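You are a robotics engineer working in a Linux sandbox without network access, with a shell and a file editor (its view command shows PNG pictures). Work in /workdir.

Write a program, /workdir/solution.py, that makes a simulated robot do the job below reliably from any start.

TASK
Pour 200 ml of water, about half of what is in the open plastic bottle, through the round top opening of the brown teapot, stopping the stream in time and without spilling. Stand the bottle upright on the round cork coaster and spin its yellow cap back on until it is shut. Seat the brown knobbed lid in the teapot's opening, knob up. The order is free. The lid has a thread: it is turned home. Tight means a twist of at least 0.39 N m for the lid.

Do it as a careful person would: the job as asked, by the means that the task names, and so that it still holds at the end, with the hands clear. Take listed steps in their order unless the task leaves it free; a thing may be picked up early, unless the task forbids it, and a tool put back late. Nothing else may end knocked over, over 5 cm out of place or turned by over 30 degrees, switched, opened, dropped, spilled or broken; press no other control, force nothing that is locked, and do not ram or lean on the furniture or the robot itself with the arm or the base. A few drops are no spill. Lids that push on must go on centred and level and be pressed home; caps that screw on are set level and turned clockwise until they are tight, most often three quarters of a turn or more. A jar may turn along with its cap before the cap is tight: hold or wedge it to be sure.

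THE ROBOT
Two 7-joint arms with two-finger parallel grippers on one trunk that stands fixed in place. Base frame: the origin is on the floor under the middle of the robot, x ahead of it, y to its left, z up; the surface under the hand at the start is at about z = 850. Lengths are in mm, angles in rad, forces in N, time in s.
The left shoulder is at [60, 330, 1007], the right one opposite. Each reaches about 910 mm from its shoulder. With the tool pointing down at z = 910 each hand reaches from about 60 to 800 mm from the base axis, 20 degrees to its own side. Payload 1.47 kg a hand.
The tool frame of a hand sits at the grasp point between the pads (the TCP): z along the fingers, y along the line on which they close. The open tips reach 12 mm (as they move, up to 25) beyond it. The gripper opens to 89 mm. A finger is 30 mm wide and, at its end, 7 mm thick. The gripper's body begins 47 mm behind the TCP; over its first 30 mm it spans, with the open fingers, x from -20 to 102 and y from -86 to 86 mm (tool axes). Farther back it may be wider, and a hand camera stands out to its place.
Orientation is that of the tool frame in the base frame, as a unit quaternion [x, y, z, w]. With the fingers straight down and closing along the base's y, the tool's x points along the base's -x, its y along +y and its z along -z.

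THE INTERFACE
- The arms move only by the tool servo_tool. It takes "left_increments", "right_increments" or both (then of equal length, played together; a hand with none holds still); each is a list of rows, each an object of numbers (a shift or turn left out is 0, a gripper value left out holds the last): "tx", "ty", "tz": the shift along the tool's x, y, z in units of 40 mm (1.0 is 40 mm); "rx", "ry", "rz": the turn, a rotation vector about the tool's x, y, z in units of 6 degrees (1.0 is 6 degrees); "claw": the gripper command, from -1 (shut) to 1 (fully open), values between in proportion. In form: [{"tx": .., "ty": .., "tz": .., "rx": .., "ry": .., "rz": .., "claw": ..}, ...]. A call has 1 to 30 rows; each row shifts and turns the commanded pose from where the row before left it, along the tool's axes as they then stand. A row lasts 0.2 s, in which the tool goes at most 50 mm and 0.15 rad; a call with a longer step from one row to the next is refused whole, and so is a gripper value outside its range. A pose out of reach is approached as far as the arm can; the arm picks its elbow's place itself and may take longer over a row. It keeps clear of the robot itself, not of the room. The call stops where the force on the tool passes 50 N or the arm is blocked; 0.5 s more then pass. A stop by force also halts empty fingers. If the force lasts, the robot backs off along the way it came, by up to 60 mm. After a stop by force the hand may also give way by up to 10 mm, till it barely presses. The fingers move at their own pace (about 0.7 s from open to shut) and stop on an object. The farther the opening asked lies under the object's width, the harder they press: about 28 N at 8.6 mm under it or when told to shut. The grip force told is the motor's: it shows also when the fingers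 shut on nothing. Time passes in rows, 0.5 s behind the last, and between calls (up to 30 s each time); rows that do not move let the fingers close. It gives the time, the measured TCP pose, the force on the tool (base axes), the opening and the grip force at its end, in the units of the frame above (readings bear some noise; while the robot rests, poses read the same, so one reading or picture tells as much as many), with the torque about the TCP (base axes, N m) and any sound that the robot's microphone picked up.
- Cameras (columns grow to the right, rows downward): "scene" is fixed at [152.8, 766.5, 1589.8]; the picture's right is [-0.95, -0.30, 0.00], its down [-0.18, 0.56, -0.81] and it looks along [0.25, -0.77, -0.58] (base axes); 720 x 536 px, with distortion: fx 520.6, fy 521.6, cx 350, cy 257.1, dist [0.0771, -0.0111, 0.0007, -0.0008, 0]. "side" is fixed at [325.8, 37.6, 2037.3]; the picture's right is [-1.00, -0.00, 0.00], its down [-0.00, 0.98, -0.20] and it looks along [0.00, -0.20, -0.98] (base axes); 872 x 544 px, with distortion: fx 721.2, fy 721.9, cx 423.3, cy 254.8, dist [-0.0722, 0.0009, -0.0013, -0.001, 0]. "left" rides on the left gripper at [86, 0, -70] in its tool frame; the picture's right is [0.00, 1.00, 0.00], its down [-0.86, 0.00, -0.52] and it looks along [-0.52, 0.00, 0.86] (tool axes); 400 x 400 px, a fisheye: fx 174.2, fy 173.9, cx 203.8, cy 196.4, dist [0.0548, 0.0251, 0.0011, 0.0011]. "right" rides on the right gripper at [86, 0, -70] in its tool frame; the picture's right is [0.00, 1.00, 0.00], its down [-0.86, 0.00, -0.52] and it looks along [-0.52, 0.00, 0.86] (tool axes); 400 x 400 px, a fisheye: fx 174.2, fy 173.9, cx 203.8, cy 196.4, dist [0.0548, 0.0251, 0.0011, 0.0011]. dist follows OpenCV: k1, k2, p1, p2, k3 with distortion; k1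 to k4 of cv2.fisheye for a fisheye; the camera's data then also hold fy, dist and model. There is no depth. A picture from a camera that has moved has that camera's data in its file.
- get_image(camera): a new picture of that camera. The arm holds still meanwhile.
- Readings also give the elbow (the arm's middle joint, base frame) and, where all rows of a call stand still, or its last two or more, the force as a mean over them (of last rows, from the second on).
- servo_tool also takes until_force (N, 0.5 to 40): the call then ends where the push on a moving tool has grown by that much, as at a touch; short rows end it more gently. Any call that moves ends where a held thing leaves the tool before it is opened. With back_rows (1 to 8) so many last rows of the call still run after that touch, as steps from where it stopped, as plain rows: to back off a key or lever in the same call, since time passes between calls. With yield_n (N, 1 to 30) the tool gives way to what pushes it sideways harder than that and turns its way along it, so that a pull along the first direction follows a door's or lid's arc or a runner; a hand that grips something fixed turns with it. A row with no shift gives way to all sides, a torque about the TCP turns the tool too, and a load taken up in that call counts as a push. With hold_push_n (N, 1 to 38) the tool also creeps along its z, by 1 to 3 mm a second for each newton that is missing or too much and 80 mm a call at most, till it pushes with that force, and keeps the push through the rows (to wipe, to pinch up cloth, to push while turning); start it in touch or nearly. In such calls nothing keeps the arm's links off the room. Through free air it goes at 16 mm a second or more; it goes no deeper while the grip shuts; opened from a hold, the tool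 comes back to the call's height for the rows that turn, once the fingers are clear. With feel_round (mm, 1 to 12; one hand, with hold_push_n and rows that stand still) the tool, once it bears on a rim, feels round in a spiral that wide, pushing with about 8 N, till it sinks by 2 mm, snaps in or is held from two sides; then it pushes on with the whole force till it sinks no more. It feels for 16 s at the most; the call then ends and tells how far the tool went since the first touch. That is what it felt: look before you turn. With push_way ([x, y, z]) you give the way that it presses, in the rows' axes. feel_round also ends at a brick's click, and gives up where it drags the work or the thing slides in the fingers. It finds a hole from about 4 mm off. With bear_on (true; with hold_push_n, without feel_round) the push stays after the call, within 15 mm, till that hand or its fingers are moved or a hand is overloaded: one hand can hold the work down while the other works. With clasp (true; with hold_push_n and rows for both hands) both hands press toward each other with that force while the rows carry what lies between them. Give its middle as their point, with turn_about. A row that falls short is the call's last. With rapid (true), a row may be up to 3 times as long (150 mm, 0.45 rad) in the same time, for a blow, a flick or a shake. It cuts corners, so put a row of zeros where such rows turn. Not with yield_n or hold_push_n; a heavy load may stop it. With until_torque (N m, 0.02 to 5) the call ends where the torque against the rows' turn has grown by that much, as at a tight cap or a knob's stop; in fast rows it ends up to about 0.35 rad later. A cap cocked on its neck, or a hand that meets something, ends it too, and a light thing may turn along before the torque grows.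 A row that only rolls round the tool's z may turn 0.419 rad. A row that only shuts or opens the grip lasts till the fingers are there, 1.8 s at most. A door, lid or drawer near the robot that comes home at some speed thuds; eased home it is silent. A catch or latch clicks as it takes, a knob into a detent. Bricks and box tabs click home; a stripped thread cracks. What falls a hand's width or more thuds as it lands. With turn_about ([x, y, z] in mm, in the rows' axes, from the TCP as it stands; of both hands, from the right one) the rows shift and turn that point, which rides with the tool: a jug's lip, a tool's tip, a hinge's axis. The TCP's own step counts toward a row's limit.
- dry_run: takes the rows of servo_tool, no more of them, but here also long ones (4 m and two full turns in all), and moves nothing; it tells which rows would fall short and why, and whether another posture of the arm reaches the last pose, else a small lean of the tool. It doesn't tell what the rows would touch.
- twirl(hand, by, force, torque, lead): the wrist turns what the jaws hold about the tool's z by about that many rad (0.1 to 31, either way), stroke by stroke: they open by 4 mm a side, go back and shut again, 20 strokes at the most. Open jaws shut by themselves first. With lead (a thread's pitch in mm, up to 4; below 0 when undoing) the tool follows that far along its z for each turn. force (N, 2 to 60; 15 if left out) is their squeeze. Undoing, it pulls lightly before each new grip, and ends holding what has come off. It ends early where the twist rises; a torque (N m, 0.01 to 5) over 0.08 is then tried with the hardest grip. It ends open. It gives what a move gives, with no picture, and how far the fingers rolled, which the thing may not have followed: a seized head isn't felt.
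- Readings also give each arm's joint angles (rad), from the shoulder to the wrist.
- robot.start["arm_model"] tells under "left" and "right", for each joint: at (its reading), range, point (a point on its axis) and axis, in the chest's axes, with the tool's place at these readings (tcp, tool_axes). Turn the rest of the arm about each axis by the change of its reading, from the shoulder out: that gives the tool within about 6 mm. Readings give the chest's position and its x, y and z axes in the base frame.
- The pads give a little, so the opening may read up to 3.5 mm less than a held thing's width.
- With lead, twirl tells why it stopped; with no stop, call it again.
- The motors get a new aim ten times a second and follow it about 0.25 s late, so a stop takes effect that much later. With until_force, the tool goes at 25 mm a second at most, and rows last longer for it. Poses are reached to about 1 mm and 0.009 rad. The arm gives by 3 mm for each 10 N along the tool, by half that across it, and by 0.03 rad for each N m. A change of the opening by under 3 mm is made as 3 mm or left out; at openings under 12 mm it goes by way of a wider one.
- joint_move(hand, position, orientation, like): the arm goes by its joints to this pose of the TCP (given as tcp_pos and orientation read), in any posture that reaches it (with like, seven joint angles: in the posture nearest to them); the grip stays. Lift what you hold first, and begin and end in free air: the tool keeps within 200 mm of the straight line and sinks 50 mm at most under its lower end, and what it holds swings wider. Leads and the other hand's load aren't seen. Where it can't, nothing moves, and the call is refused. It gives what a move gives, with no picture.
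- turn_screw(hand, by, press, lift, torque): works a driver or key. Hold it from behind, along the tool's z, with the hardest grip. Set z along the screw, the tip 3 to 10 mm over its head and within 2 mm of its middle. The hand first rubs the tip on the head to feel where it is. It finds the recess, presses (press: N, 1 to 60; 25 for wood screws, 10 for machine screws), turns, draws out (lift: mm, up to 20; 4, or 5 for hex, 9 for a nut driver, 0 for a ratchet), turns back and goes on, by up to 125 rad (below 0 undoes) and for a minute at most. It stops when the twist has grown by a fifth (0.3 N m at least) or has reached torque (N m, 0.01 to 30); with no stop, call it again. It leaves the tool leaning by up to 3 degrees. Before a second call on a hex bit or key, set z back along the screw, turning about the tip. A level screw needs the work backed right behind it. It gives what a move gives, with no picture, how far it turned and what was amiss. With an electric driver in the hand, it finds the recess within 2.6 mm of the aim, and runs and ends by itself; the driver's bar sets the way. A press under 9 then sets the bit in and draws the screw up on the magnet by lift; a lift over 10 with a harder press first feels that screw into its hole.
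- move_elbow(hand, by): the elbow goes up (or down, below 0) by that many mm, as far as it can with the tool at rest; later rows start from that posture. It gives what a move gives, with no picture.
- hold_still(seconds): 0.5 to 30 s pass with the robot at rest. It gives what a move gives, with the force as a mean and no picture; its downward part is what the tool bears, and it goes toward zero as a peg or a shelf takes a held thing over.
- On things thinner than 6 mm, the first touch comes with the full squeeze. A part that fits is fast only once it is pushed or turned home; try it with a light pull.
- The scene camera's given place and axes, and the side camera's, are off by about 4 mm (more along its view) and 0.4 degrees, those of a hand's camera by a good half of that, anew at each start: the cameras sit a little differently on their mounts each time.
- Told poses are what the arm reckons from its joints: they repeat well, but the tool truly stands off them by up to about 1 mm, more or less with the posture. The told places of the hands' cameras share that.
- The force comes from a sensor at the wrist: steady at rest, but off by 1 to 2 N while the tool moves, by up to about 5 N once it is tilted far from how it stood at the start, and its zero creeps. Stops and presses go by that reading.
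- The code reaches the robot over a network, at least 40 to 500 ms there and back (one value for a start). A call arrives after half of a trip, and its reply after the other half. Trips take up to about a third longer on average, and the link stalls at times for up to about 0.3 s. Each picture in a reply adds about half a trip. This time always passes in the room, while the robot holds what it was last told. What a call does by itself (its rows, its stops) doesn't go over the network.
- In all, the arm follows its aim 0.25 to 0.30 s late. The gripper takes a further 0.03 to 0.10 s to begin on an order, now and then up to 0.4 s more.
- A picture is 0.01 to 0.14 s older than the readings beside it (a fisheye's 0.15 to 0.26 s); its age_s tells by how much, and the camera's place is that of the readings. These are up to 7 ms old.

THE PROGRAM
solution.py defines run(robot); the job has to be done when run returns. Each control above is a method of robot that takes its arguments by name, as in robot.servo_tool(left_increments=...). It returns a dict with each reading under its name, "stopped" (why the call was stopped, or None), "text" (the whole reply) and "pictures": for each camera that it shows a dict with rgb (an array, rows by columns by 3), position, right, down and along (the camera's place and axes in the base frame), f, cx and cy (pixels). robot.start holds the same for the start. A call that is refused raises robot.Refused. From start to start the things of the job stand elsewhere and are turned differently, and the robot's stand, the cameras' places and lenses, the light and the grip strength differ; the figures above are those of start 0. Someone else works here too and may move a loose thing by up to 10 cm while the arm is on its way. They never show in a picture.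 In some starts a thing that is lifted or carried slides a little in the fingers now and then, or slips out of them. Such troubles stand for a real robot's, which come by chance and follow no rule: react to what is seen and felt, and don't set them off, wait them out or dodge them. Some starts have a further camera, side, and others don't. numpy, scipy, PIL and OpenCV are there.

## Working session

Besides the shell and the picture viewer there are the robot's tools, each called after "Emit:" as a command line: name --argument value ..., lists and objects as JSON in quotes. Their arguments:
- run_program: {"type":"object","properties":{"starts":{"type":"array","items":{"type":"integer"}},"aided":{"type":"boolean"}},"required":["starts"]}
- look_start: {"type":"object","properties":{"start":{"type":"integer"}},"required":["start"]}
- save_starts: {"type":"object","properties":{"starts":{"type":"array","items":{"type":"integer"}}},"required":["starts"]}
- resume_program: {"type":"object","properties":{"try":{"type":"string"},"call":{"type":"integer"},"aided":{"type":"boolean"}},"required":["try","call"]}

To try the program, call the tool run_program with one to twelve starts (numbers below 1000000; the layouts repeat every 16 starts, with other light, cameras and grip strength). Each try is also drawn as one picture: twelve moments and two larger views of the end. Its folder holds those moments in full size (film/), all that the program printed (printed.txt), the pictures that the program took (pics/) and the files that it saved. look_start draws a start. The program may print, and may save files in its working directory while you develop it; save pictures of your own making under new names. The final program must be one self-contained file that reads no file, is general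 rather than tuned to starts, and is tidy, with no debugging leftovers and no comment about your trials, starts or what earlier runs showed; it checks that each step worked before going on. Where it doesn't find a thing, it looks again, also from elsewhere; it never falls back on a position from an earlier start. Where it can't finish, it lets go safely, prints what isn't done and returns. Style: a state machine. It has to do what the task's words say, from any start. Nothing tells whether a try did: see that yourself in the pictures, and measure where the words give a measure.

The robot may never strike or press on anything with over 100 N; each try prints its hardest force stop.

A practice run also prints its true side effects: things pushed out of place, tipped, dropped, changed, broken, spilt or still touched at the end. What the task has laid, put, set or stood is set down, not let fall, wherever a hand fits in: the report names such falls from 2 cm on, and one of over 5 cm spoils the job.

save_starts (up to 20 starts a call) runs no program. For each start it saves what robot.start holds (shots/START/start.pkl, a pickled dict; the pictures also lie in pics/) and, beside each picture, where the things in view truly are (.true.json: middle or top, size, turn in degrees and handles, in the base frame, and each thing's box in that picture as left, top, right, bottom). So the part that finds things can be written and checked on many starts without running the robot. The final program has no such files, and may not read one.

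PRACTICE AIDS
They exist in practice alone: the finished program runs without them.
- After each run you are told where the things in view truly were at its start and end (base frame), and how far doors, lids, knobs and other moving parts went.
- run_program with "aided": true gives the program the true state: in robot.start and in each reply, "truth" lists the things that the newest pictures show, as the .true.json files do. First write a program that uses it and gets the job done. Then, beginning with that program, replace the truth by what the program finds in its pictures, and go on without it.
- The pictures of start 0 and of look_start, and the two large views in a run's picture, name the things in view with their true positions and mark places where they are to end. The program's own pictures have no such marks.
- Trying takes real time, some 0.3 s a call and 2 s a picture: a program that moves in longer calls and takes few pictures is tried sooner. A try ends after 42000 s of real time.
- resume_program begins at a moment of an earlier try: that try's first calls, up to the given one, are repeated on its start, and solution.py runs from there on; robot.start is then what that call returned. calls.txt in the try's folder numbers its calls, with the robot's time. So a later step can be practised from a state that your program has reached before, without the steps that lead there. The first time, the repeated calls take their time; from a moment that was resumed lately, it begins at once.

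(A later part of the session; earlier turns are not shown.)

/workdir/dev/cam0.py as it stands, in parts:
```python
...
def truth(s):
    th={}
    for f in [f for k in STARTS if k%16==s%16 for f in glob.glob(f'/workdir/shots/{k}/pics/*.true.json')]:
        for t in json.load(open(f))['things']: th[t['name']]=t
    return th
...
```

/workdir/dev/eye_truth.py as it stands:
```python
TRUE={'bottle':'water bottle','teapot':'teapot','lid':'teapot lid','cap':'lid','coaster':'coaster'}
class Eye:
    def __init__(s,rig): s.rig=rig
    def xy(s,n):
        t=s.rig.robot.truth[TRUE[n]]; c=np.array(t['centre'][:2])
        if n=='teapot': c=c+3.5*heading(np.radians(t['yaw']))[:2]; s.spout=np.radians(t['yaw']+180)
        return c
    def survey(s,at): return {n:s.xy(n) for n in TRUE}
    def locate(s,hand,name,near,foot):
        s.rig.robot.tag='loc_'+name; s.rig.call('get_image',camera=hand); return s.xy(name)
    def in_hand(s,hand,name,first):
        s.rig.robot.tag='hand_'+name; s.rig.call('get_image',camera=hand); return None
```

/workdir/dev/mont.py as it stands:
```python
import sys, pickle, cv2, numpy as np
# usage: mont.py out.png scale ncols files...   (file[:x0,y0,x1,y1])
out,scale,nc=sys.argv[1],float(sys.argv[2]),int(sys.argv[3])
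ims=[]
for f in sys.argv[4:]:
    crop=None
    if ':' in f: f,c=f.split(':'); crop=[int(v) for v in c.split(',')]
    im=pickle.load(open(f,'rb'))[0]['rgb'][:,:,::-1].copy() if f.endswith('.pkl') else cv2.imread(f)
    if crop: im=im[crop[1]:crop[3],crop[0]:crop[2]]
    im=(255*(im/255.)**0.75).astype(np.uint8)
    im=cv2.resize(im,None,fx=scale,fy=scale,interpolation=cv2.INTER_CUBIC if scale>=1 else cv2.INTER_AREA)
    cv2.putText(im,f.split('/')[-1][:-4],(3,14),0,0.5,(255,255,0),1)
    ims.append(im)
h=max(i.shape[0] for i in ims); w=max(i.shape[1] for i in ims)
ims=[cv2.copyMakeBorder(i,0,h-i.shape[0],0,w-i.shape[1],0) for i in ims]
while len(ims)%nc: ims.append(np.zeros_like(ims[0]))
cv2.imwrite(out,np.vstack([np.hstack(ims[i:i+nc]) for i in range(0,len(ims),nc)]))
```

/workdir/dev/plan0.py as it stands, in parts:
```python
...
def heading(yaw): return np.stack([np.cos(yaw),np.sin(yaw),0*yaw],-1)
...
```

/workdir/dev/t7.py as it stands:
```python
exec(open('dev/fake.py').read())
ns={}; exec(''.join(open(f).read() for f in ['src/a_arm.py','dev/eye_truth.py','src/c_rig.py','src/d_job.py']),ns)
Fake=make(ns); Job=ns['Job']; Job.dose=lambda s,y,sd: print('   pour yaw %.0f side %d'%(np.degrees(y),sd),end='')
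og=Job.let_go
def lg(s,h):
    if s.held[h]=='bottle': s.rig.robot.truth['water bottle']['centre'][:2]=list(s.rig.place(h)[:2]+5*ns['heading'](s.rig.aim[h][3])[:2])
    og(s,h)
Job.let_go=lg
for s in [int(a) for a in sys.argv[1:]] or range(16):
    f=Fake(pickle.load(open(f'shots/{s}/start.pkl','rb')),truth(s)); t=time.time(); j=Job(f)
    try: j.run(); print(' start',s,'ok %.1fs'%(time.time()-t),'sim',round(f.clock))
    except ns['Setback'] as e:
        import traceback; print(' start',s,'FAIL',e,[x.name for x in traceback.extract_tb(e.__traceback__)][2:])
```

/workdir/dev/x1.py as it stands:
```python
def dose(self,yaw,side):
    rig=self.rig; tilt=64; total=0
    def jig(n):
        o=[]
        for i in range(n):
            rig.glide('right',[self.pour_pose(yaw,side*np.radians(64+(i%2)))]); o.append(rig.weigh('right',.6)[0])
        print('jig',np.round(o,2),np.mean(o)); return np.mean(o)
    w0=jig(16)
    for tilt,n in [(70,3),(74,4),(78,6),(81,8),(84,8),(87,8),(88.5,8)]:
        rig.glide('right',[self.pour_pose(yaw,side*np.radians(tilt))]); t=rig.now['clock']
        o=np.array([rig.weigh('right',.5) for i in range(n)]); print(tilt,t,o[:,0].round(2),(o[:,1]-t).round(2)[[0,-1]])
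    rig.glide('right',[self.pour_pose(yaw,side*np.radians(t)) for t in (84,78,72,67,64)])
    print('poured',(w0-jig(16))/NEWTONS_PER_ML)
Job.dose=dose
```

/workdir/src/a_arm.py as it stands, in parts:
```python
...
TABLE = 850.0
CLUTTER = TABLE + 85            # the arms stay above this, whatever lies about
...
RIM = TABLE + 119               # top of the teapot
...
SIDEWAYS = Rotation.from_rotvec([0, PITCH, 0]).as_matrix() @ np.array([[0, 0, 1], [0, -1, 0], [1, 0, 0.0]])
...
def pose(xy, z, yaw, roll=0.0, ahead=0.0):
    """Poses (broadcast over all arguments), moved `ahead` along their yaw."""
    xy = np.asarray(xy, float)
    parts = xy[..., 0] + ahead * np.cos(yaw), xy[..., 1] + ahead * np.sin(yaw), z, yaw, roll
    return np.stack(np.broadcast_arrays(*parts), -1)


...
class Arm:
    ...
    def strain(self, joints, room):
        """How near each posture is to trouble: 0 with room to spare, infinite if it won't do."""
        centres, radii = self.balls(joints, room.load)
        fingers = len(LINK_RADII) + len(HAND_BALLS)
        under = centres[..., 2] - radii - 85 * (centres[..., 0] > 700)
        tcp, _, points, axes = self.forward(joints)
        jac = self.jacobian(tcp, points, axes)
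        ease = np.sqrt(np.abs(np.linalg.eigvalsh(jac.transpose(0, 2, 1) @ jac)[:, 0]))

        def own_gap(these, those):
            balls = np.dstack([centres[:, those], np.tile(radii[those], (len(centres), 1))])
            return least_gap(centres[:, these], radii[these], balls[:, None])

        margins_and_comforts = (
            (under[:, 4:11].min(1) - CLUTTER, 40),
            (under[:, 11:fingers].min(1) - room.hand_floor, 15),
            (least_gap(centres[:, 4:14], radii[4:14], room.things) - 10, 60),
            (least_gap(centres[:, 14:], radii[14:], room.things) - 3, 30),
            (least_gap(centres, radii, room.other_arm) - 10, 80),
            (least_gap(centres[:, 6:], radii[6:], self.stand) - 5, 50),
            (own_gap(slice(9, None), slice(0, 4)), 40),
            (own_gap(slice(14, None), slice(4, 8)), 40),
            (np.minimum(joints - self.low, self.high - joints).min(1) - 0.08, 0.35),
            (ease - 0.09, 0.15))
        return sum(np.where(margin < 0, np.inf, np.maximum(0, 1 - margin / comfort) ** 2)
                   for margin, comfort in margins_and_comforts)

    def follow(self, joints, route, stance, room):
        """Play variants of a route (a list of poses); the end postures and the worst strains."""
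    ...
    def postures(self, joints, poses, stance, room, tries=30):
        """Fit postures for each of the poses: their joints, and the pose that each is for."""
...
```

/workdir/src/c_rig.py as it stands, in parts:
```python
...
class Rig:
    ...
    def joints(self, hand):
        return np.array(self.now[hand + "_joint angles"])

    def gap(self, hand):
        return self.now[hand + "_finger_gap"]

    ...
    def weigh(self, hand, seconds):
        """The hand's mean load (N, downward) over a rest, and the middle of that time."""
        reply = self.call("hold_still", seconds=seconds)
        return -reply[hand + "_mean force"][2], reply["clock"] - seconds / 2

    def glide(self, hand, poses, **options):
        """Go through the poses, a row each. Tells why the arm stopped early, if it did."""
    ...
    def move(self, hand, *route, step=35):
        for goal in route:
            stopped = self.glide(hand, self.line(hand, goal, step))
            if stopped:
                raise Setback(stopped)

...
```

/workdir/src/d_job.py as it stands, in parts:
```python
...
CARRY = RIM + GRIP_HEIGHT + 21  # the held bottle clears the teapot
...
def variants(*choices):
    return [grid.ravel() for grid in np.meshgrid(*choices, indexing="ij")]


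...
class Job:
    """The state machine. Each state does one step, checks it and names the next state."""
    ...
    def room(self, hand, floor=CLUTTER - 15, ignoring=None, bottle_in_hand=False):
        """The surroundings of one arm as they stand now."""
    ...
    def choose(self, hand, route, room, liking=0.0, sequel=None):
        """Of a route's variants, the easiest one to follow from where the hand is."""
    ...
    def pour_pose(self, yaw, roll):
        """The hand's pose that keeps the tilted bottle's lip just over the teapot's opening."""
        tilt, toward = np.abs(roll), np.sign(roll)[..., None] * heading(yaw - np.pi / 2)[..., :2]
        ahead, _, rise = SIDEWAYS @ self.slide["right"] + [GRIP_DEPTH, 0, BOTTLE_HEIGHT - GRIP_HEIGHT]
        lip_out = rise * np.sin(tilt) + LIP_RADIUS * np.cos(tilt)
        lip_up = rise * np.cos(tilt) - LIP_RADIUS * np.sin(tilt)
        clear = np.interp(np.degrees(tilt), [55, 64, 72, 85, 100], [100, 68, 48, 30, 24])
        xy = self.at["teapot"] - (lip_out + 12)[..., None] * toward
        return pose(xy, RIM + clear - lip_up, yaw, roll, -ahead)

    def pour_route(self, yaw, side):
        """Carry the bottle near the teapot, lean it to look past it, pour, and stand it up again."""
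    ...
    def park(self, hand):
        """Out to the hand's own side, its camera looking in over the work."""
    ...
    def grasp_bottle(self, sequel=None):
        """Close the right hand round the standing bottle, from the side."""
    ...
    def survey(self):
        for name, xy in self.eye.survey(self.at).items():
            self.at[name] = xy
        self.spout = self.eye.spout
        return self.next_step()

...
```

```bash
cd /workdir && python3 - <<'E'
import re
s=open('src/d_job.py').read()
s=s.replace("np.sign(roll)[..., None] * heading(yaw - np.pi / 2)","np.sign(roll)[..., None] * heading(yaw - np.pi / 2)[..., :2]")
open('src/d_job.py','w').write(s)
E
cat dev/cam0.py; time timeout 550 python3 dev/t7.py 0 1 2 3
```

```text
import numpy as np, cv2, pickle, json, glob
def project(p,X):
    c=(np.asarray(X,float)-p['position'])@np.array([p['right'],p['down'],p['along']]).T
    k=p['dist']
    if p['model']=='fisheye':
        r=np.hypot(c[...,0],c[...,1])+1e-9; t=np.arctan2(r,c[...,2]); t2=t*t
        s=t*(1+t2*(k[0]+t2*(k[1]+t2*(k[2]+t2*k[3]))))/r; x,y=c[...,0]*s,c[...,1]*s
    else:
        x,y=c[...,0]/c[...,2],c[...,1]/c[...,2]; r2=x*x+y*y; s=1+r2*(k[0]+r2*(k[1]+r2*k[4]))
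        x,y=x*s+2*k[2]*x*y+k[3]*(r2+2*x*x),y*s+k[2]*(r2+2*y*y)+2*k[3]*x*y
    return np.stack([p['f']*x+p['cx'],p['fy']*y+p['cy']],-1)
def unproject(p,uv):
    uv=np.asarray(uv,float).reshape(-1,1,2); K=np.array([[p['f'],0,p['cx']],[0,p['fy'],p['cy']],[0,0,1]])
    n=(cv2.fisheye.undistortPoints(uv,K,np.array(p['dist'])) if p['model']=='fisheye' else cv2.undistortPoints(uv,K,np.array(p['dist']))).reshape(-1,2)
    return np.c_[n,np.ones(len(n))]@np.array([p['right'],p['down'],p['along']])
def truth(s):
    th={}
    for f in [f for k in STARTS if k%16==s%16 for f in glob.glob(f'/workdir/shots/{k}/pics/*.true.json')]:
        for t in json.load(open(f))['things']: th[t['name']]=t
    return th
STARTS=list(range(16))+list(range(100,140))
 start 0 FAIL the right arm has no clear way there ['pour', 'choose']
   pour yaw 0 side -1 start 1 ok 5.7s sim 148
   pour yaw 130 side 1 start 2 ok 5.1s sim 149
   pour yaw 90 side 1 start 3 ok 5.9s sim 148
real	0m18.615s
user	0m18.034s
sys	0m0.279s
```

```bash
cd /workdir && time timeout 550 python3 dev/t7.py; python3 - <<'E'
exec(open('dev/cam0.py').read())
for s in range(16):
    T=truth(s); print(s,{n[:8]:[round(x) for x in T[n]['centre'][:2]] for n in ('water bottle','teapot','teapot lid','coaster','lid')},T['teapot']['yaw'])
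E
```

```text
 start 0 FAIL the right arm has no clear way there ['pour', 'choose']
   pour yaw 0 side -1 start 1 ok 5.6s sim 148
   pour yaw 130 side 1 start 2 ok 5.1s sim 149
   pour yaw 90 side 1 start 3 ok 6.0s sim 148
   pour yaw 70 side 1 start 4 ok 5.4s sim 145
   pour yaw 95 side 1 start 5 ok 5.6s sim 150
   pour yaw -15 side -1 start 6 FAIL the right arm has no clear way there ['seat_lid', 'hold_over', 'choose']
   pour yaw 75 side 1 start 7 ok 5.1s sim 146
   pour yaw 85 side 1 start 8 FAIL the right hand fell short of its aim ['take_cap', 'park', 'rise', 'move']
   pour yaw 90 side 1 start 9 ok 5.3s sim 145
   pour yaw 120 side 1 start 10 ok 5.5s sim 148
   pour yaw 95 side 1 start 11 ok 5.4s sim 145
   pour yaw -15 side -1 start 12 FAIL the right arm has no clear way there ['seat_lid', 'hold_over', 'choose']
   pour yaw 40 side 1 start 13 ok 5.6s sim 145
   pour yaw 95 side 1 start 14 ok 5.5s sim 147
   pour yaw 30 side 1 start 15 FAIL the right hand fell short of its aim ['take_cap', 'park', 'rise', 'move']
0 {'water bo': [279, -22], 'teapot': [620, -264], 'teapot l': [418, -127], 'coaster': [376, 262], 'lid': [330, -100]} 5.0
1 {'water bo': [479, -7], 'teapot': [516, -204], 'teapot l': [254, -292], 'coaster': [236, 340], 'lid': [280, -50]} -176.0
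2 {'water bo': [256, 122], 'teapot': [421, -190], 'teapot l': [201, -32], 'coaster': [346, 436], 'lid': [280, 0]} 13.0
3 {'water bo': [360, 66], 'teapot': [536, -224], 'teapot l': [281, -252], 'coaster': [320, 372], 'lid': [330, -100]} -84.0
4 {'water bo': [228, -94], 'teapot': [509, -216], 'teapot l': [361, -233], 'coaster': [302, 409], 'lid': [330, -50]} 86.0
5 {'water bo': [184, 67], 'teapot': [623, -326], 'teapot l': [267, -339], 'coaster': [283, 195], 'lid': [280, -100]} -90.0
6 {'water bo': [268, 100], 'teapot': [687, -234], 'teapot l': [367, -213], 'coaster': [256, 236], 'lid': [330, -50]} 176.0
7 {'water bo': [347, 101], 'teapot': [471, -179], 'teapot l': [206, -71], 'coaster': [203, 336], 'lid': [280, -50]} -108.0
8 {'water bo': [235, -123], 'teapot': [651, -317], 'teapot l': [433, -55], 'coaster': [392, 100], 'lid': [330, -100]} 140.0
9 {'water bo': [336, 24], 'teapot': [493, -181], 'teapot l': [195, -245], 'coaster': [315, 209], 'lid': [280, -50]} -94.0
10 {'water bo': [199, 225], 'teapot': [539, -192], 'teapot l': [339, -184], 'coaster': [341, 153], 'lid': [280, -50]} 178.0
11 {'water bo': [290, 105], 'teapot': [425, -155], 'teapot l': [213, -156], 'coaster': [199, 230], 'lid': [280, 0]} 99.0
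12 {'water bo': [496, -10], 'teapot': [661, -180], 'teapot l': [259, -188], 'coaster': [381, 287], 'lid': [330, -50]} 2.0
13 {'water bo': [376, -83], 'teapot': [593, -244], 'teapot l': [233, -197], 'coaster': [348, 208], 'lid': [280, -50]} -162.0
14 {'water bo': [291, 78], 'teapot': [417, -186], 'teapot l': [272, -257], 'coaster': [254, 392], 'lid': [280, -50]} 97.0
15 {'water bo': [378, -2], 'teapot': [624, -252], 'teapot l': [285, -251], 'coaster': [253, 302], 'lid': [280, -50]} 23.0
real	1m13.477s
user	1m12.739s
sys	0m0.529s
```

```bash
cd /workdir && cat src/a_arm.py dev/eye_truth.py src/c_rig.py src/d_job.py dev/logwrap.py dev/x1.py > solution.py && python3 -c "import ast;ast.parse(open('solution.py').read())"
```

```text
(no output)
```

Emit:
run_program --starts '[3]' --aided true

```text
start 3: the program ran to its end; ended at 311 s after 243 calls; force stops 0; side effects: none; picture: runs/009_start3/film.png
truly, at the start (base frame, mm): water bottle middle [360.0, 66.0, 956.0], turned 87.0 degrees; teapot middle [536.0, -224.0, 909.0], turned -84.0 degrees; coaster middle [320.0, 372.0, 853.0], turned 7.0 degrees; teapot lid middle [281.0, -252.0, 870.0], turned 148.0 degrees; lid middle [330.0, -100.0, 856.0], turned -90.0 degrees; rubber stamp middle [530.0, 50.0, 889.0], turned -80.0 degrees; ink pad middle [580.0, 200.0, 858.0], turned -90.0 degrees
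truly, at the end (base frame, mm): water bottle middle [320.0, 374.0, 962.0], turned 90.0 degrees; teapot middle [536.0, -224.0, 909.0], turned -84.0 degrees; coaster middle [320.0, 372.0, 853.0], turned 7.0 degrees; teapot lid middle [537.0, -227.0, 979.0], turned 28.0 degrees; lid middle [320.0, 374.0, 1066.0], turned -68.0 degrees; ink pad middle [580.0, 200.0, 858.0], turned -90.0 degrees; rubber stamp middle [530.0, 50.0, 889.0], turned -80.0 degrees
truly, parts that move: printer feed button slides from 0 (shut) to 3 (open) mm: -0 at the start, -0 to -0 on the way, -0 at the end; back blue clip turns from 0 (shut) to 160 (open) degrees: 160 at the start, 160 to 160 on the way, 160 at the end; front blue clip turns from 0 (shut) to 160 (open) degrees: 160 at the start, 160 to 160 on the way, 160 at the end
jig [5.19 5.29 5.35 5.32 5.25 5.41 5.39 5.29 5.33 5.31 5.28 5.48 5.35 5.3
 5.15 5.37] 5.31625
70 68.2 [5.31 5.28 5.28] [0.75 2.85]
74 72.1 [5.28 5.28 5.27 5.26] [0.85 3.95]
78 77.1 [5.49 5.45 5.46 5.44 5.41 5.42] [0.85 6.15]
81 84.4 [5.01 4.93 4.84 4.81 4.82 4.81 4.74 4.73] [0.85 8.25]
84 93.7 [4.75 4.61 4.51 4.47 4.41 4.34 4.33 4.3 ] [0.75 8.15]
87 102.9 [4.14 4.01 3.92 3.83 3.79 3.74 3.67 3.67] [0.85 8.15]
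88.5 112.1 [3.66 3.61 3.55 3.52 3.5  3.48 3.46 3.47] [0.85 8.25]
jig [3.26 3.22 3.21 3.33 3.57 3.16 3.35 3.19 3.08 3.35 3.27 3.21 3.24 3.27
 3.3  3.03] 3.2525
poured 210.3720693170235
  STOP 236 MAIN/screw_cap the twist at the wrist rose to the torque asked for
```

View /workdir/runs/009_start3/film.png

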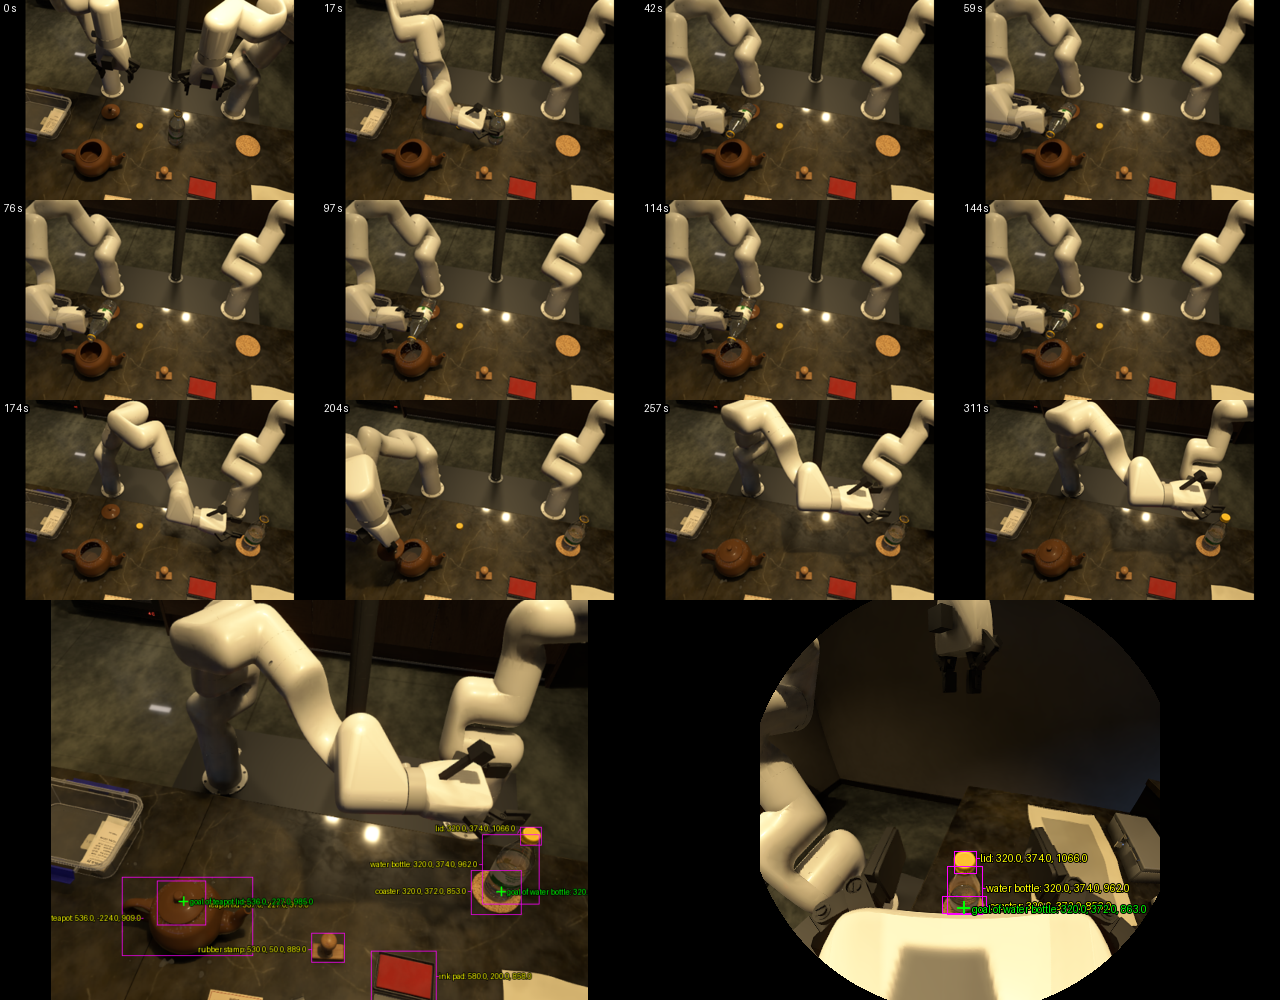

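```bash
cd /workdir && ls runs/009_start3 runs/009_start3/* | head -60; python3 - <<'E'
import pickle
L=pickle.load(open('runs/009_start3/log.pkl','rb'))
for e in L[-22:]:
    r=e['reply']; print(e['n'],e['name'],e['who'],e['tag'],r.get('clock'),r.get('left_tcp_pos'),r.get('left_force'),r.get('left_moment'),r.get('left_finger_gap'),r.get('right_finger_gap'),r.get('stopped'))
    if e['name']=='twirl': print(r['text'])
E
```

```text
runs/009_start3/calls.txt
runs/009_start3/film.png
runs/009_start3/log.pkl
runs/009_start3/printed.txt
runs/009_start3/solution.py

runs/009_start3:
calls.txt
film
film.png
log.pkl
pics
printed.txt
solution.py

runs/009_start3/film:
00_0s.png
01_17s.png
02_42s.png
03_59s.png
04_76s.png
05_97s.png
06_114s.png
07_144s.png
08_174s.png
09_204s.png
10_257s.png
11_311s.png

runs/009_start3/pics:
000_left.json
000_left.png
000_right.json
000_right.png
000_scene.json
000_scene.png
000_side.json
000_side.png
005_right.json
005_right.png
008_right.json
008_right.png
010_right.json
010_right.png
012_right.json
012_right.png
016_right.json
016_right.png
018_right.json
018_right.png
020_right.json
020_right.png
024_right.json
024_right.png
025_right.json
025_right.png
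029_right.json
029_right.png
030_right.json
030_right.png
222 servo_tool MAIN/steady_bottle/grasp_bottle/settle/move  264.1 [260.4, 520.5, 1289.4] [0.2, 0.1, -0.1] [-0.02, 0.04, 0.01] 31.6 88.4 None
223 servo_tool MAIN/steady_bottle/grasp_bottle/grip/jaws  265.8 [260.4, 520.5, 1289.4] [0.2, -0.1, -0.2] [0.01, 0.02, 0.01] 31.6 54.0 None
224 get_image MAIN/steady_bottle/grasp_bottle/grip/check_grip/in_hand hand_bottle None None None None None None None
225 servo_tool MAIN/screw_cap/hold_over/move  268.6 [314.8, 386.7, 1168.8] [-0.1, -0.3, -0.1] [0.06, -0.01, 0.0] 31.6 54.0 None
226 get_image MAIN/screw_cap/hold_over/check_grip/in_hand hand_cap None None None None None None None
227 servo_tool MAIN/screw_cap/hold_over/centre_on/move  269.7 [316.4, 388.1, 1148.7] [0.0, -0.1, 0.0] [0.0, 0.02, 0.01] 31.6 53.6 None
228 get_image MAIN/screw_cap/hold_over/centre_on/see/locate loc_bottle None None None None None None None
229 servo_tool MAIN/screw_cap/hold_over/centre_on/move  276.0 [323.7, 358.6, 1149.3] [0.1, 0.2, -0.4] [-0.03, 0.01, 0.02] 31.6 53.6 None
230 get_image MAIN/screw_cap/hold_over/centre_on/see/locate loc_bottle None None None None None None None
231 get_image MAIN/screw_cap/hold_over/check_grip/in_hand hand_cap None None None None None None None
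232 servo_tool MAIN/screw_cap/hold_over/move  277.4 [320.2, 374.1, 1114.6] [-0.5, 0.0, -0.7] [0.01, -0.07, 0.01] 31.6 53.6 None
233 servo_tool MAIN/screw_cap/settle/move  278.4 [320.4, 374.4, 1101.2] [0.0, -0.2, -0.2] [0.02, 0.0, 0.02] 31.6 53.6 None
234 servo_tool MAIN/screw_cap/settle/move  279.1 [320.2, 374.4, 1100.1] [0.0, -0.2, -0.4] [0.02, 0.02, 0.02] 31.6 53.6 None
235 servo_tool MAIN/screw_cap/touch_down  281.7 [319.6, 374.5, 1091.2] [-0.4, 0.2, 0.5] [0.01, 0.09, 0.01] 31.6 53.6 stopped in row 10 (left hand): the force on the tool changed by as much as was asked; the commanded pose now lies on the row's line, as far along as the tool got
236 twirl MAIN/screw_cap  298.7 [319.3, 375.0, 1089.3] [-0.1, -0.2, -0.2] [0.04, -0.02, 0.01] 47.6 53.2 the twist at the wrist rose to the torque asked for
clock: 298.7
left_tcp_pos: [319.3, 375.0, 1089.3]
left_orientation: [-0.627, 0.779, -0.001, 0.003]
left_force: [-0.1, -0.2, -0.2]
left_mean force: [-0.14, -0.17, -0.17]
left_moment: [0.04, -0.02, 0.01]
left_finger_gap: 47.6
left_gripper_force: 0.1
left_joint angles: [0.408, -0.805, -0.351, 2.299, -0.253, 1.609, -1.639]
left_elbow: [-94.9, 416.8, 1246.0]
right_tcp_pos: [321.4, 368.3, 971.4]
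right_orientation: [0.447, 0.584, 0.413, -0.537]
right_force: [0.3, -0.6, -1.5]
right_mean force: [0.0, -0.57, -1.24]
right_moment: [0.23, 0.05, -0.04]
right_finger_gap: 53.2
right_gripper_force: 22.5
right_joint angles: [1.052, 0.642, -0.037, 1.635, 2.072, 0.969, -2.398]
right_elbow: [168.9, -141.8, 1209.9]
chest position: [-0.0, 0.1, 1007.1]
chest axes: [[1.0, 0.0, 0.0], [0.0, 1.0, 0.0], [0.0, 0.0, 1.0]]
fingers rolled: 4.538
strokes: 3
stopped: the twist at the wrist rose to the torque asked for
237 servo_tool MAIN/screw_cap/let_go/jaws  299.7 [319.3, 375.0, 1089.3] [-0.2, -0.3, -0.3] [0.04, -0.02, 0.01] 54.3 53.2 None
238 servo_tool MAIN/screw_cap/let_go/move  301.1 [319.2, 374.4, 1119.2] [-0.2, -0.1, -0.2] [0.02, -0.01, 0.0] 54.3 53.2 None
239 servo_tool MAIN/screw_cap/rise/move  302.5 [319.3, 375.8, 1190.1] [0.1, -0.1, -0.4] [0.0, 0.01, 0.0] 54.3 53.2 None
240 joint_move MAIN/screw_cap/park/swing_to/swing  305.8 [260.1, 570.0, 1289.6] [0.0, 0.1, -0.3] [-0.01, 0.02, 0.0] 54.3 53.2 None
241 servo_tool MAIN/screw_cap/let_go/jaws  306.8 [260.1, 569.7, 1289.6] [0.2, 0.0, -0.2] [-0.01, 0.04, 0.01] 54.3 88.8 None
242 servo_tool MAIN/screw_cap/let_go/move  308.6 [260.2, 569.7, 1289.6] [0.2, 0.2, -0.2] [-0.03, 0.02, 0.0] 54.3 88.8 None
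243 servo_tool MAIN/screw_cap/rise/move  310.8 [260.2, 569.7, 1289.6] [0.2, -0.2, -0.2] [0.03, 0.05, 0.0] 54.3 88.8 None
```

```bash
cd /workdir && python3 - <<'E'
exec(open('dev/cam0.py').read())
import collections
D=collections.defaultdict(list)
for s in range(16):
    for n,t in truth(s).items(): D[n].append((s,t))
for n,l in D.items():
    c=np.array([t['centre'] for s,t in l if 'centre' in t]); 
    if len(c): print(n,len(l),c.min(0),c.max(0),l[0][1].get('size'),[t.get('yaw') for s,t in l][:4])
    else: print(n,l[0][1])
E
python3 - <<'E'
from PIL import Image
im=Image.open('/workdir/runs/009_start3/film.png').crop((100,840,360,970)).resize((1040,520),Image.LANCZOS); im.save('/workdir/v/z.png')
E
```

```text
water bottle 16 [ 184. -123.  956.] [496. 225. 956.] [64.0, 64.0, 213.0] [-131.0, 112.0, -62.0, 87.0]
teapot 16 [ 417. -326.  909.] [ 687. -155.  909.] [253.0, 140.0, 119.0] [5.0, -176.0, 13.0, -84.0]
coaster 16 [199. 100. 853.] [392. 436. 853.] [100.0, 100.0, 6.0] [-24.0, -137.0, 30.0, 7.0]
teapot lid 16 [ 195. -339.  870.] [433. -32. 870.] [86.0, 86.0, 40.0] [160.0, 2.0, 174.0, 148.0]
rubber stamp 16 [480.  50. 889.] [530. 150. 889.] [62.0, 32.0, 78.0] [-80.0, -80.0, -80.0, -80.0]
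ink pad 15 [530. 200. 858.] [580. 300. 858.] [110.0, 144.0, 16.0] [-90.0, -90.0, -90.0, -90.0]
lid 16 [ 280. -100.  856.] [330.   0. 856.] [32.0, 32.0, 13.0] [-90.0, -90.0, -90.0, -90.0]
stapled receipt bundle 13 [ 341. -480.  865.] [ 391. -380.  865.] [81.0, 128.0, 23.0] [-95.0, -95.0, -95.0, -95.0]
binder clip 12 [600.  20. 858.] [650. 120. 858.] [32.0, 53.0, 17.0] [-60.0, -60.0, -60.0, -60.0]
back blue clip 4 [ 450. -551.  905.] [ 500. -501.  905.] None [None, None, None, None]
clear plastic box 5 [ 338. -547.  891.] [ 388. -497.  891.] [268.0, 192.0, 82.0] [-92.0, -92.0, -92.0, -92.0]
front blue clip 9 [ 226. -543.  905.] [ 276. -493.  905.] None [None, None, None, None]
voucher card 6 [ 618. -100.  850.] [668. -50. 850.] [100.0, 60.0, 1.0] [-87.0, -87.0, -87.0, -87.0]
printer feed button 1 [707. 220. 937.] [707. 220. 937.] None [None]
pen 2 [670.  90. 855.] [720.  90. 855.] [142.0, 12.0, 10.0] [-20.0, -20.0]
calculator 1 [750. -40. 860.] [750. -40. 860.] [100.0, 145.0, 20.0] [-82.0]
receipt printer 1 [805. 260. 908.] [805. 260. 908.] [140.0, 190.0, 117.0] [-90.0]
printer lid 1 [842. 260. 960.] [842. 260. 960.] None [None]
```

View /workdir/start0/pics/000_side.png

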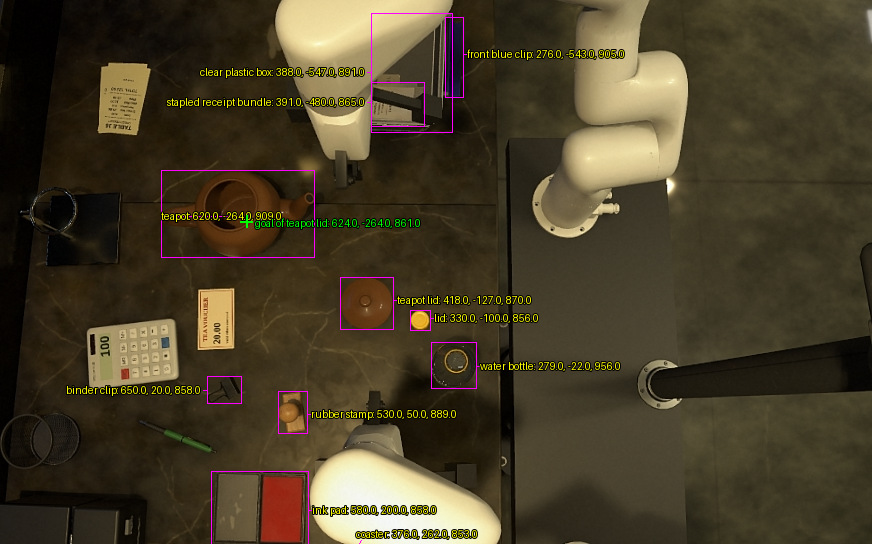

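View /workdir/v/z.png

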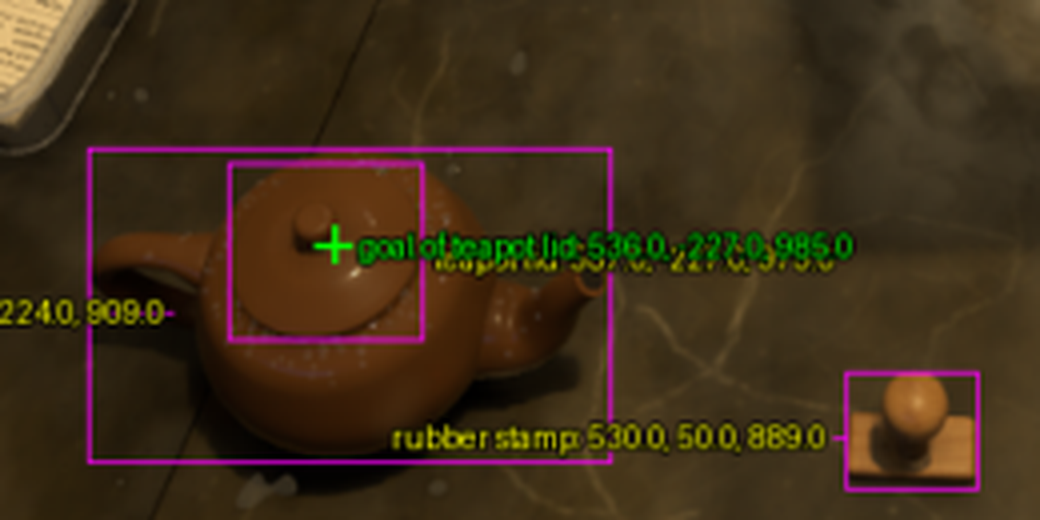

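```bash
cd /workdir && python3 -c "
from PIL import Image
print(Image.open('runs/009_start3/film/00_0s.png').size)"; R=runs/009_start3/film; python3 dev/mont.py v/z.png 2 3 $R/00_0s.png:40,230,260,450 $R/04_76s.png:40,230,260,450 $R/05_97s.png:40,230,260,450 $R/06_114s.png:40,230,260,450 $R/07_144s.png:40,230,260,450 $R/08_174s.png:40,230,260,450
```

```text
(640, 400)
```

View /workdir/v/z.png

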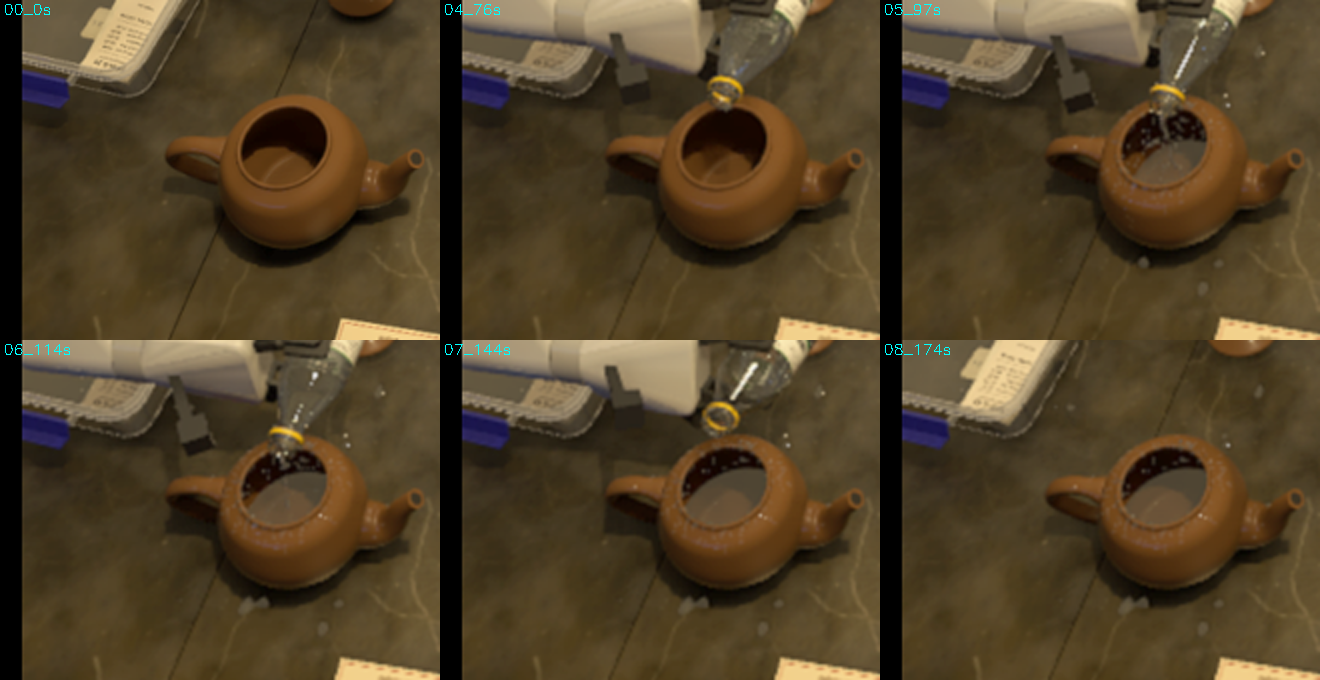

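```bash
cd /workdir && python3 - <<'E'
s=open('src/a_arm.py').read()
s=s.replace("""        under = centres[..., 2] - radii - 85 * (centres[..., 0] > 700)
""","""        under = centres[..., 2] - radii
        far_floor = np.where(centres[..., 0] > 740, TABLE + 135, 0)
""")
s=s.replace("""            (under[:, 4:11].min(1) - CLUTTER, 40),
            (under[:, 11:fingers].min(1) - room.hand_floor, 15),
""","""            ((under - np.maximum(far_floor, CLUTTER))[:, 4:11].min(1), 40),
            ((under - np.maximum(far_floor, room.hand_floor))[:, 11:fingers].min(1), 15),
""")
open('src/a_arm.py','w').write(s)
t=open('dev/t7.py').read()
t=t.replace("ns={}; exec(''.join(open(f).read() for f in ['src/a_arm.py','dev/eye_truth.py','src/c_rig.py','src/d_job.py']),ns)",
"""SRC=''.join(open(f).read() for f in ['src/a_arm.py','dev/eye_truth.py','src/c_rig.py','src/d_job.py'])
SRC=SRC.replace("        return sum(np.where(margin < 0","        WHY.append([(m<0).sum() for m,_ in margins_and_comforts])\\n        return sum(np.where(margin < 0")
ns={'WHY':[]}; exec(SRC,ns)
oc=ns['Job'].choose
def ch(s,*a,**k):
    ns['WHY'].clear()
    try: return oc(s,*a,**k)
    except ns['Setback']:
        print('   why',dict(zip('linkfloor handfloor wrist-things hand-things other stand own1 own2 limits ease'.split(),np.sum(ns['WHY'],0).tolist())),'aim',s.rig.aim[a[0]].round(1),s.rig.joints(a[0]).round(2)); raise
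ns['Job'].choose=ch""")
open('dev/t7.py','w').write(t)
E
python3 dev/t7.py 0 6 12
```

```text
   why {'linkfloor': 2, 'handfloor': 0, 'wrist-things': 0, 'hand-things': 9, 'other': 0, 'stand': 0, 'own1': 0, 'own2': 17, 'limits': 18, 'ease': 25} aim [ 283.3  -24.5 1105.     2.6    0. ] [ 0.92  0.18 -0.65  1.97  1.11  2.2  -2.34]
 start 0 FAIL the right arm has no clear way there ['pour', 'ch', 'choose']
   pour yaw -15 side -1   why {'linkfloor': 0, 'handfloor': 0, 'wrist-things': 0, 'hand-things': 0, 'other': 0, 'stand': 0, 'own1': 0, 'own2': 0, 'limits': 47, 'ease': 29} aim [ 367.  -213.  1190.     1.6    0. ] [ 1.85 -0.82 -0.74  1.74 -0.57  2.   -0.54]
 start 6 FAIL the right arm has no clear way there ['seat_lid', 'hold_over', 'ch', 'choose']
   pour yaw -15 side -1   why {'linkfloor': 0, 'handfloor': 0, 'wrist-things': 0, 'hand-things': 0, 'other': 0, 'stand': 0, 'own1': 0, 'own2': 0, 'limits': 54, 'ease': 20} aim [ 259.  -188.  1190.     1.6    0. ] [ 2.02 -1.   -0.52  1.91 -0.51  2.1  -0.12]
 start 12 FAIL the right arm has no clear way there ['seat_lid', 'hold_over', 'ch', 'choose']
```

```bash
cd /workdir && cat > dev/t8.py <<'E'
exec(open('dev/t7.py').read().split('for s in [int')[0])
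globals().update({k:v for k,v in ns.items() if k not in('WHY',) and not k.startswith('__')})
s=int(sys.argv[1]); f=Fake(pickle.load(open(f'shots/{s}/start.pkl','rb')),truth(s)); j=Job(f); j.survey(); j.park('left')
arm=j.rig.arms['right']; room=j.room('right',floor=TABLE+42,bottle_in_hand=True)
for side in (-1,1):
  for yaw in range(-180,180,15):
    route=np.array(j.pour_route(np.radians([yaw]),np.array([side])))
    q,w=arm.postures(j.rig.joints('right'),route[0],SIDEWAYS,room,60)
    if not len(q): continue
    out=[]
    for n in range(2,len(route)+1):
        ns['WHY'].clear(); e,c=arm.follow(q,route[:n,w],SIDEWAYS,room); out.append(round(c.min(),1))
        if not np.isfinite(c).any(): break
    print(side,yaw,len(q),out,{k:v for k,v in zip('linkfloor handfloor wrist-things hand-things other stand own1 own2 limits ease'.split(),np.sum(ns['WHY'],0).tolist()) if v}, q[c.argmin()].round(1))
E
python3 dev/t8.py 0 | sed 's/np.float64//g'
```

```text
-1 -90 20 [(0.0), (0.0), (inf)] {'hand-things': 20} [-1.9 -0.7  2.4  1.3 -0.8  2.   2. ]
-1 -75 22 [(0.0), (0.0), (inf)] {'hand-things': 20, 'limits': 2} [-1.5 -0.5  2.1  1.8 -0.9  1.7  2.1]
-1 -60 25 [(0.1), (0.1), (inf)] {'linkfloor': 1, 'hand-things': 22, 'limits': 1, 'ease': 1} [-0.8 -0.4  1.4  2.2 -1.1  1.4  2.1]
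-1 -45 25 [(0.1), (0.1), (inf)] {'linkfloor': 1, 'hand-things': 24} [-0.4 -0.6  0.9  2.5 -1.3  1.   2.1]
-1 -30 23 [(0.0), (0.0), (inf)] {'linkfloor': 8, 'hand-things': 19} [ 0.4 -0.6 -0.   2.7 -1.8  1.   2.2]
-1 -15 22 [(0.0), (0.0), (1.1), (1.1), (1.1), (1.1), (1.1), (1.1), (1.1)] {'linkfloor': 8, 'limits': 1} [ 2.8  0.6 -2.8  2.6 -2.6  0.4  2.8]
-1 0 19 [(0.0), (0.3), (inf)] {'linkfloor': 9, 'limits': 11} [ 1.1 -0.5 -1.   2.8  0.2 -0.9 -0.5]
-1 15 19 [(0.0), (0.0), (inf)] {'linkfloor': 9, 'limits': 8, 'ease': 2} [ 1.2 -1.  -1.3  2.7  0.  -0.6 -0.9]
-1 30 25 [(0.0), (0.0), (inf)] {'linkfloor': 11, 'limits': 13, 'ease': 2} [ 1.3 -1.2 -1.3  2.5  0.1 -0.1 -1.3]
-1 45 21 [(0.0), (0.0), (inf)] {'linkfloor': 8, 'limits': 14} [ 1.4 -1.2 -1.4  2.2  0.3  0.3 -1.5]
-1 60 19 [(0.0), (0.0), (inf)] {'linkfloor': 9, 'limits': 10} [ 1.6 -1.1 -1.6  1.8  0.4  0.8 -1.6]
-1 75 19 [(0.0), (0.0), (1.9), (inf)] {'linkfloor': 5, 'hand-things': 4, 'limits': 14} [ 2.  -1.1 -1.8  1.4  0.5  1.2 -1.7]
1 -60 21 [(0.0), (0.0), (1.6), (inf)] {'linkfloor': 3, 'limits': 19} [-2.  -0.7  2.4  1.4 -1.   1.4  1.9]
1 -45 25 [(0.1), (0.2), (2.8), (inf)] {'linkfloor': 4, 'limits': 22} [-1.7 -0.5  2.2  1.8 -1.2  1.2  2. ]
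1 -30 25 [(0.0), (0.0), (1.9), (inf)] {'linkfloor': 10, 'limits': 19} [ 0.2  0.1  0.5  2.1 -1.7  1.3  2.2]
1 -15 25 [(0.0), (0.0), (1.7), (inf)] {'linkfloor': 10, 'limits': 16} [ 0.3 -0.2  0.3  2.4 -1.9  0.9  2.3]
1 0 25 [(0.0), (0.0), (0.7), (0.7), (0.7), (0.7), (0.7), (0.7), (inf)] {'linkfloor': 10, 'limits': 13} [ 1.  -0.  -0.3  2.6  0.8 -1.1 -0.4]
1 15 24 [(0.0), (0.1), (inf)] {'linkfloor': 14, 'limits': 9, 'ease': 1} [ 1.4 -0.4 -0.9  2.8  0.4 -1.  -0.5]
1 30 20 [(0.0), (0.0), (inf)] {'linkfloor': 15, 'hand-things': 8} [ 1.4 -1.  -1.   2.9  0.2 -0.7 -1. ]
1 45 25 [(0.0), (0.0), (inf)] {'linkfloor': 16, 'hand-things': 11, 'ease': 2} [ 1.2 -1.3 -1.1  2.8  0.3 -0.1 -1.3]
1 60 21 [(0.2), (0.2), (inf)] {'linkfloor': 4, 'hand-things': 17} [ 1.1 -1.3 -1.2  2.6  0.4  0.5 -1.6]
1 75 20 [(0.0), (0.0), (inf)] {'linkfloor': 3, 'hand-things': 17} [ 1.2 -1.1 -1.4  2.2  0.5  1.  -1.7]
1 90 18 [(0.0), (0.0), (inf)] {'hand-things': 17, 'limits': 1} [ 1.5 -1.  -1.6  1.8  0.5  1.4 -1.7]
1 105 15 [(0.0), (0.0), (inf)] {'hand-things': 15} [ 1.9 -1.  -1.9  1.3  0.5  1.8 -1.7]
```

```bash
cd /workdir && cat > dev/x2.py <<'E'
# calibration: pour on the table, so that the report gives the exact amount
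RIM+=75; CARRY+=40
def MAIN(r):
    j=Job(r); j.survey(); rig=j.rig
    rng=np.random.default_rng(int(abs(r.start['left_tcp_pos'][0]*10+r.start['right_tcp_pos'][1]*1000)))
    real=j.at['teapot']; j.at['teapot']=np.array([520.,-40]); j.spout=0.
    j.park('left'); fake=j.at['teapot']; j.at['teapot']=real
    j.cost_of_pouring0=j.cost_of_pouring
    def seq(q,p):
        j.at['teapot']=fake; c=j.cost_of_pouring0(q,p); j.at['teapot']=real; return c
    og=j.grip
    def jig(n,tag):
        o=[]; aim=rig.aim['right']
        for i in range(n):
            rig.glide('right',[aim+[0,0,(i+1)%2*1.5,0,0]]); r.tag=tag; o.append(rig.weigh('right',.6)[0])
        return np.mean(o)
    W={}
    def grip(h,n): W['empty']=jig(10,'empty'); og(h,n)
    j.grip=grip
    globals()['RIM']-=75
    def seq(q,p):
        j.at['teapot']=fake; globals()['RIM']+=75; c=j.cost_of_pouring0(q,p); j.at['teapot']=real; globals()['RIM']-=75; return c
    j.grasp_bottle(seq); aim=rig.aim['right']
    rig.move('right',pose(aim[:2],aim[2]+12,aim[3]),step=5); W['full']=jig(10,'full')
    rig.move('right',pose(aim[:2],CARRY,aim[3]),step=20)
    j.at['teapot']=fake; globals()['RIM']+=75
    turn, side = variants(np.radians(np.arange(-170, 171, 10)), [-1, 1])
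    route = j.choose("right", j.pour_route(rig.aim["right"][3] + turn, side), j.room("right", floor=TABLE + 42))
    yaw, side = route[1, 3], np.sign(route[1, 4])
    rig.move('right',*route[:4],step=22)
    W['a']=jig(10,'before')
    step=rng.choice([1.5,2,3,4]); last=rng.uniform(85,92); tilts=list(np.arange(last,71,-step)[::-1]); hold=rng.choice([4,6,9])
    for tilt in [68]+tilts:
        rig.glide('right',[j.pour_pose(yaw,side*np.radians(tilt))]); t=rig.now['clock']
        while rig.now['clock']<t+(hold if tilt!=tilts[-1] else 12) and (tilt>68 or rig.now['clock']<t+1): r.tag='flow'; rig.weigh('right',.5)
    r.tag='back'; rig.glide('right',[j.pour_pose(yaw,side*np.radians(t)) for t in (last-5,last-11,72,67,64)])
    W['b']=jig(10,'after')
    print('side',side,'step',step,'hold',hold,'last %.1f'%last,'bottle %.0f g'%((W['full']-W['empty'])/.00981),'poured %.0f'%((W['a']-W['b'])/.00981),'gap',rig.gap('right'))
E
cat src/a_arm.py dev/eye_truth.py src/c_rig.py src/d_job.py dev/logwrap.py dev/x2.py > solution.py
```

```text
(no output)
```

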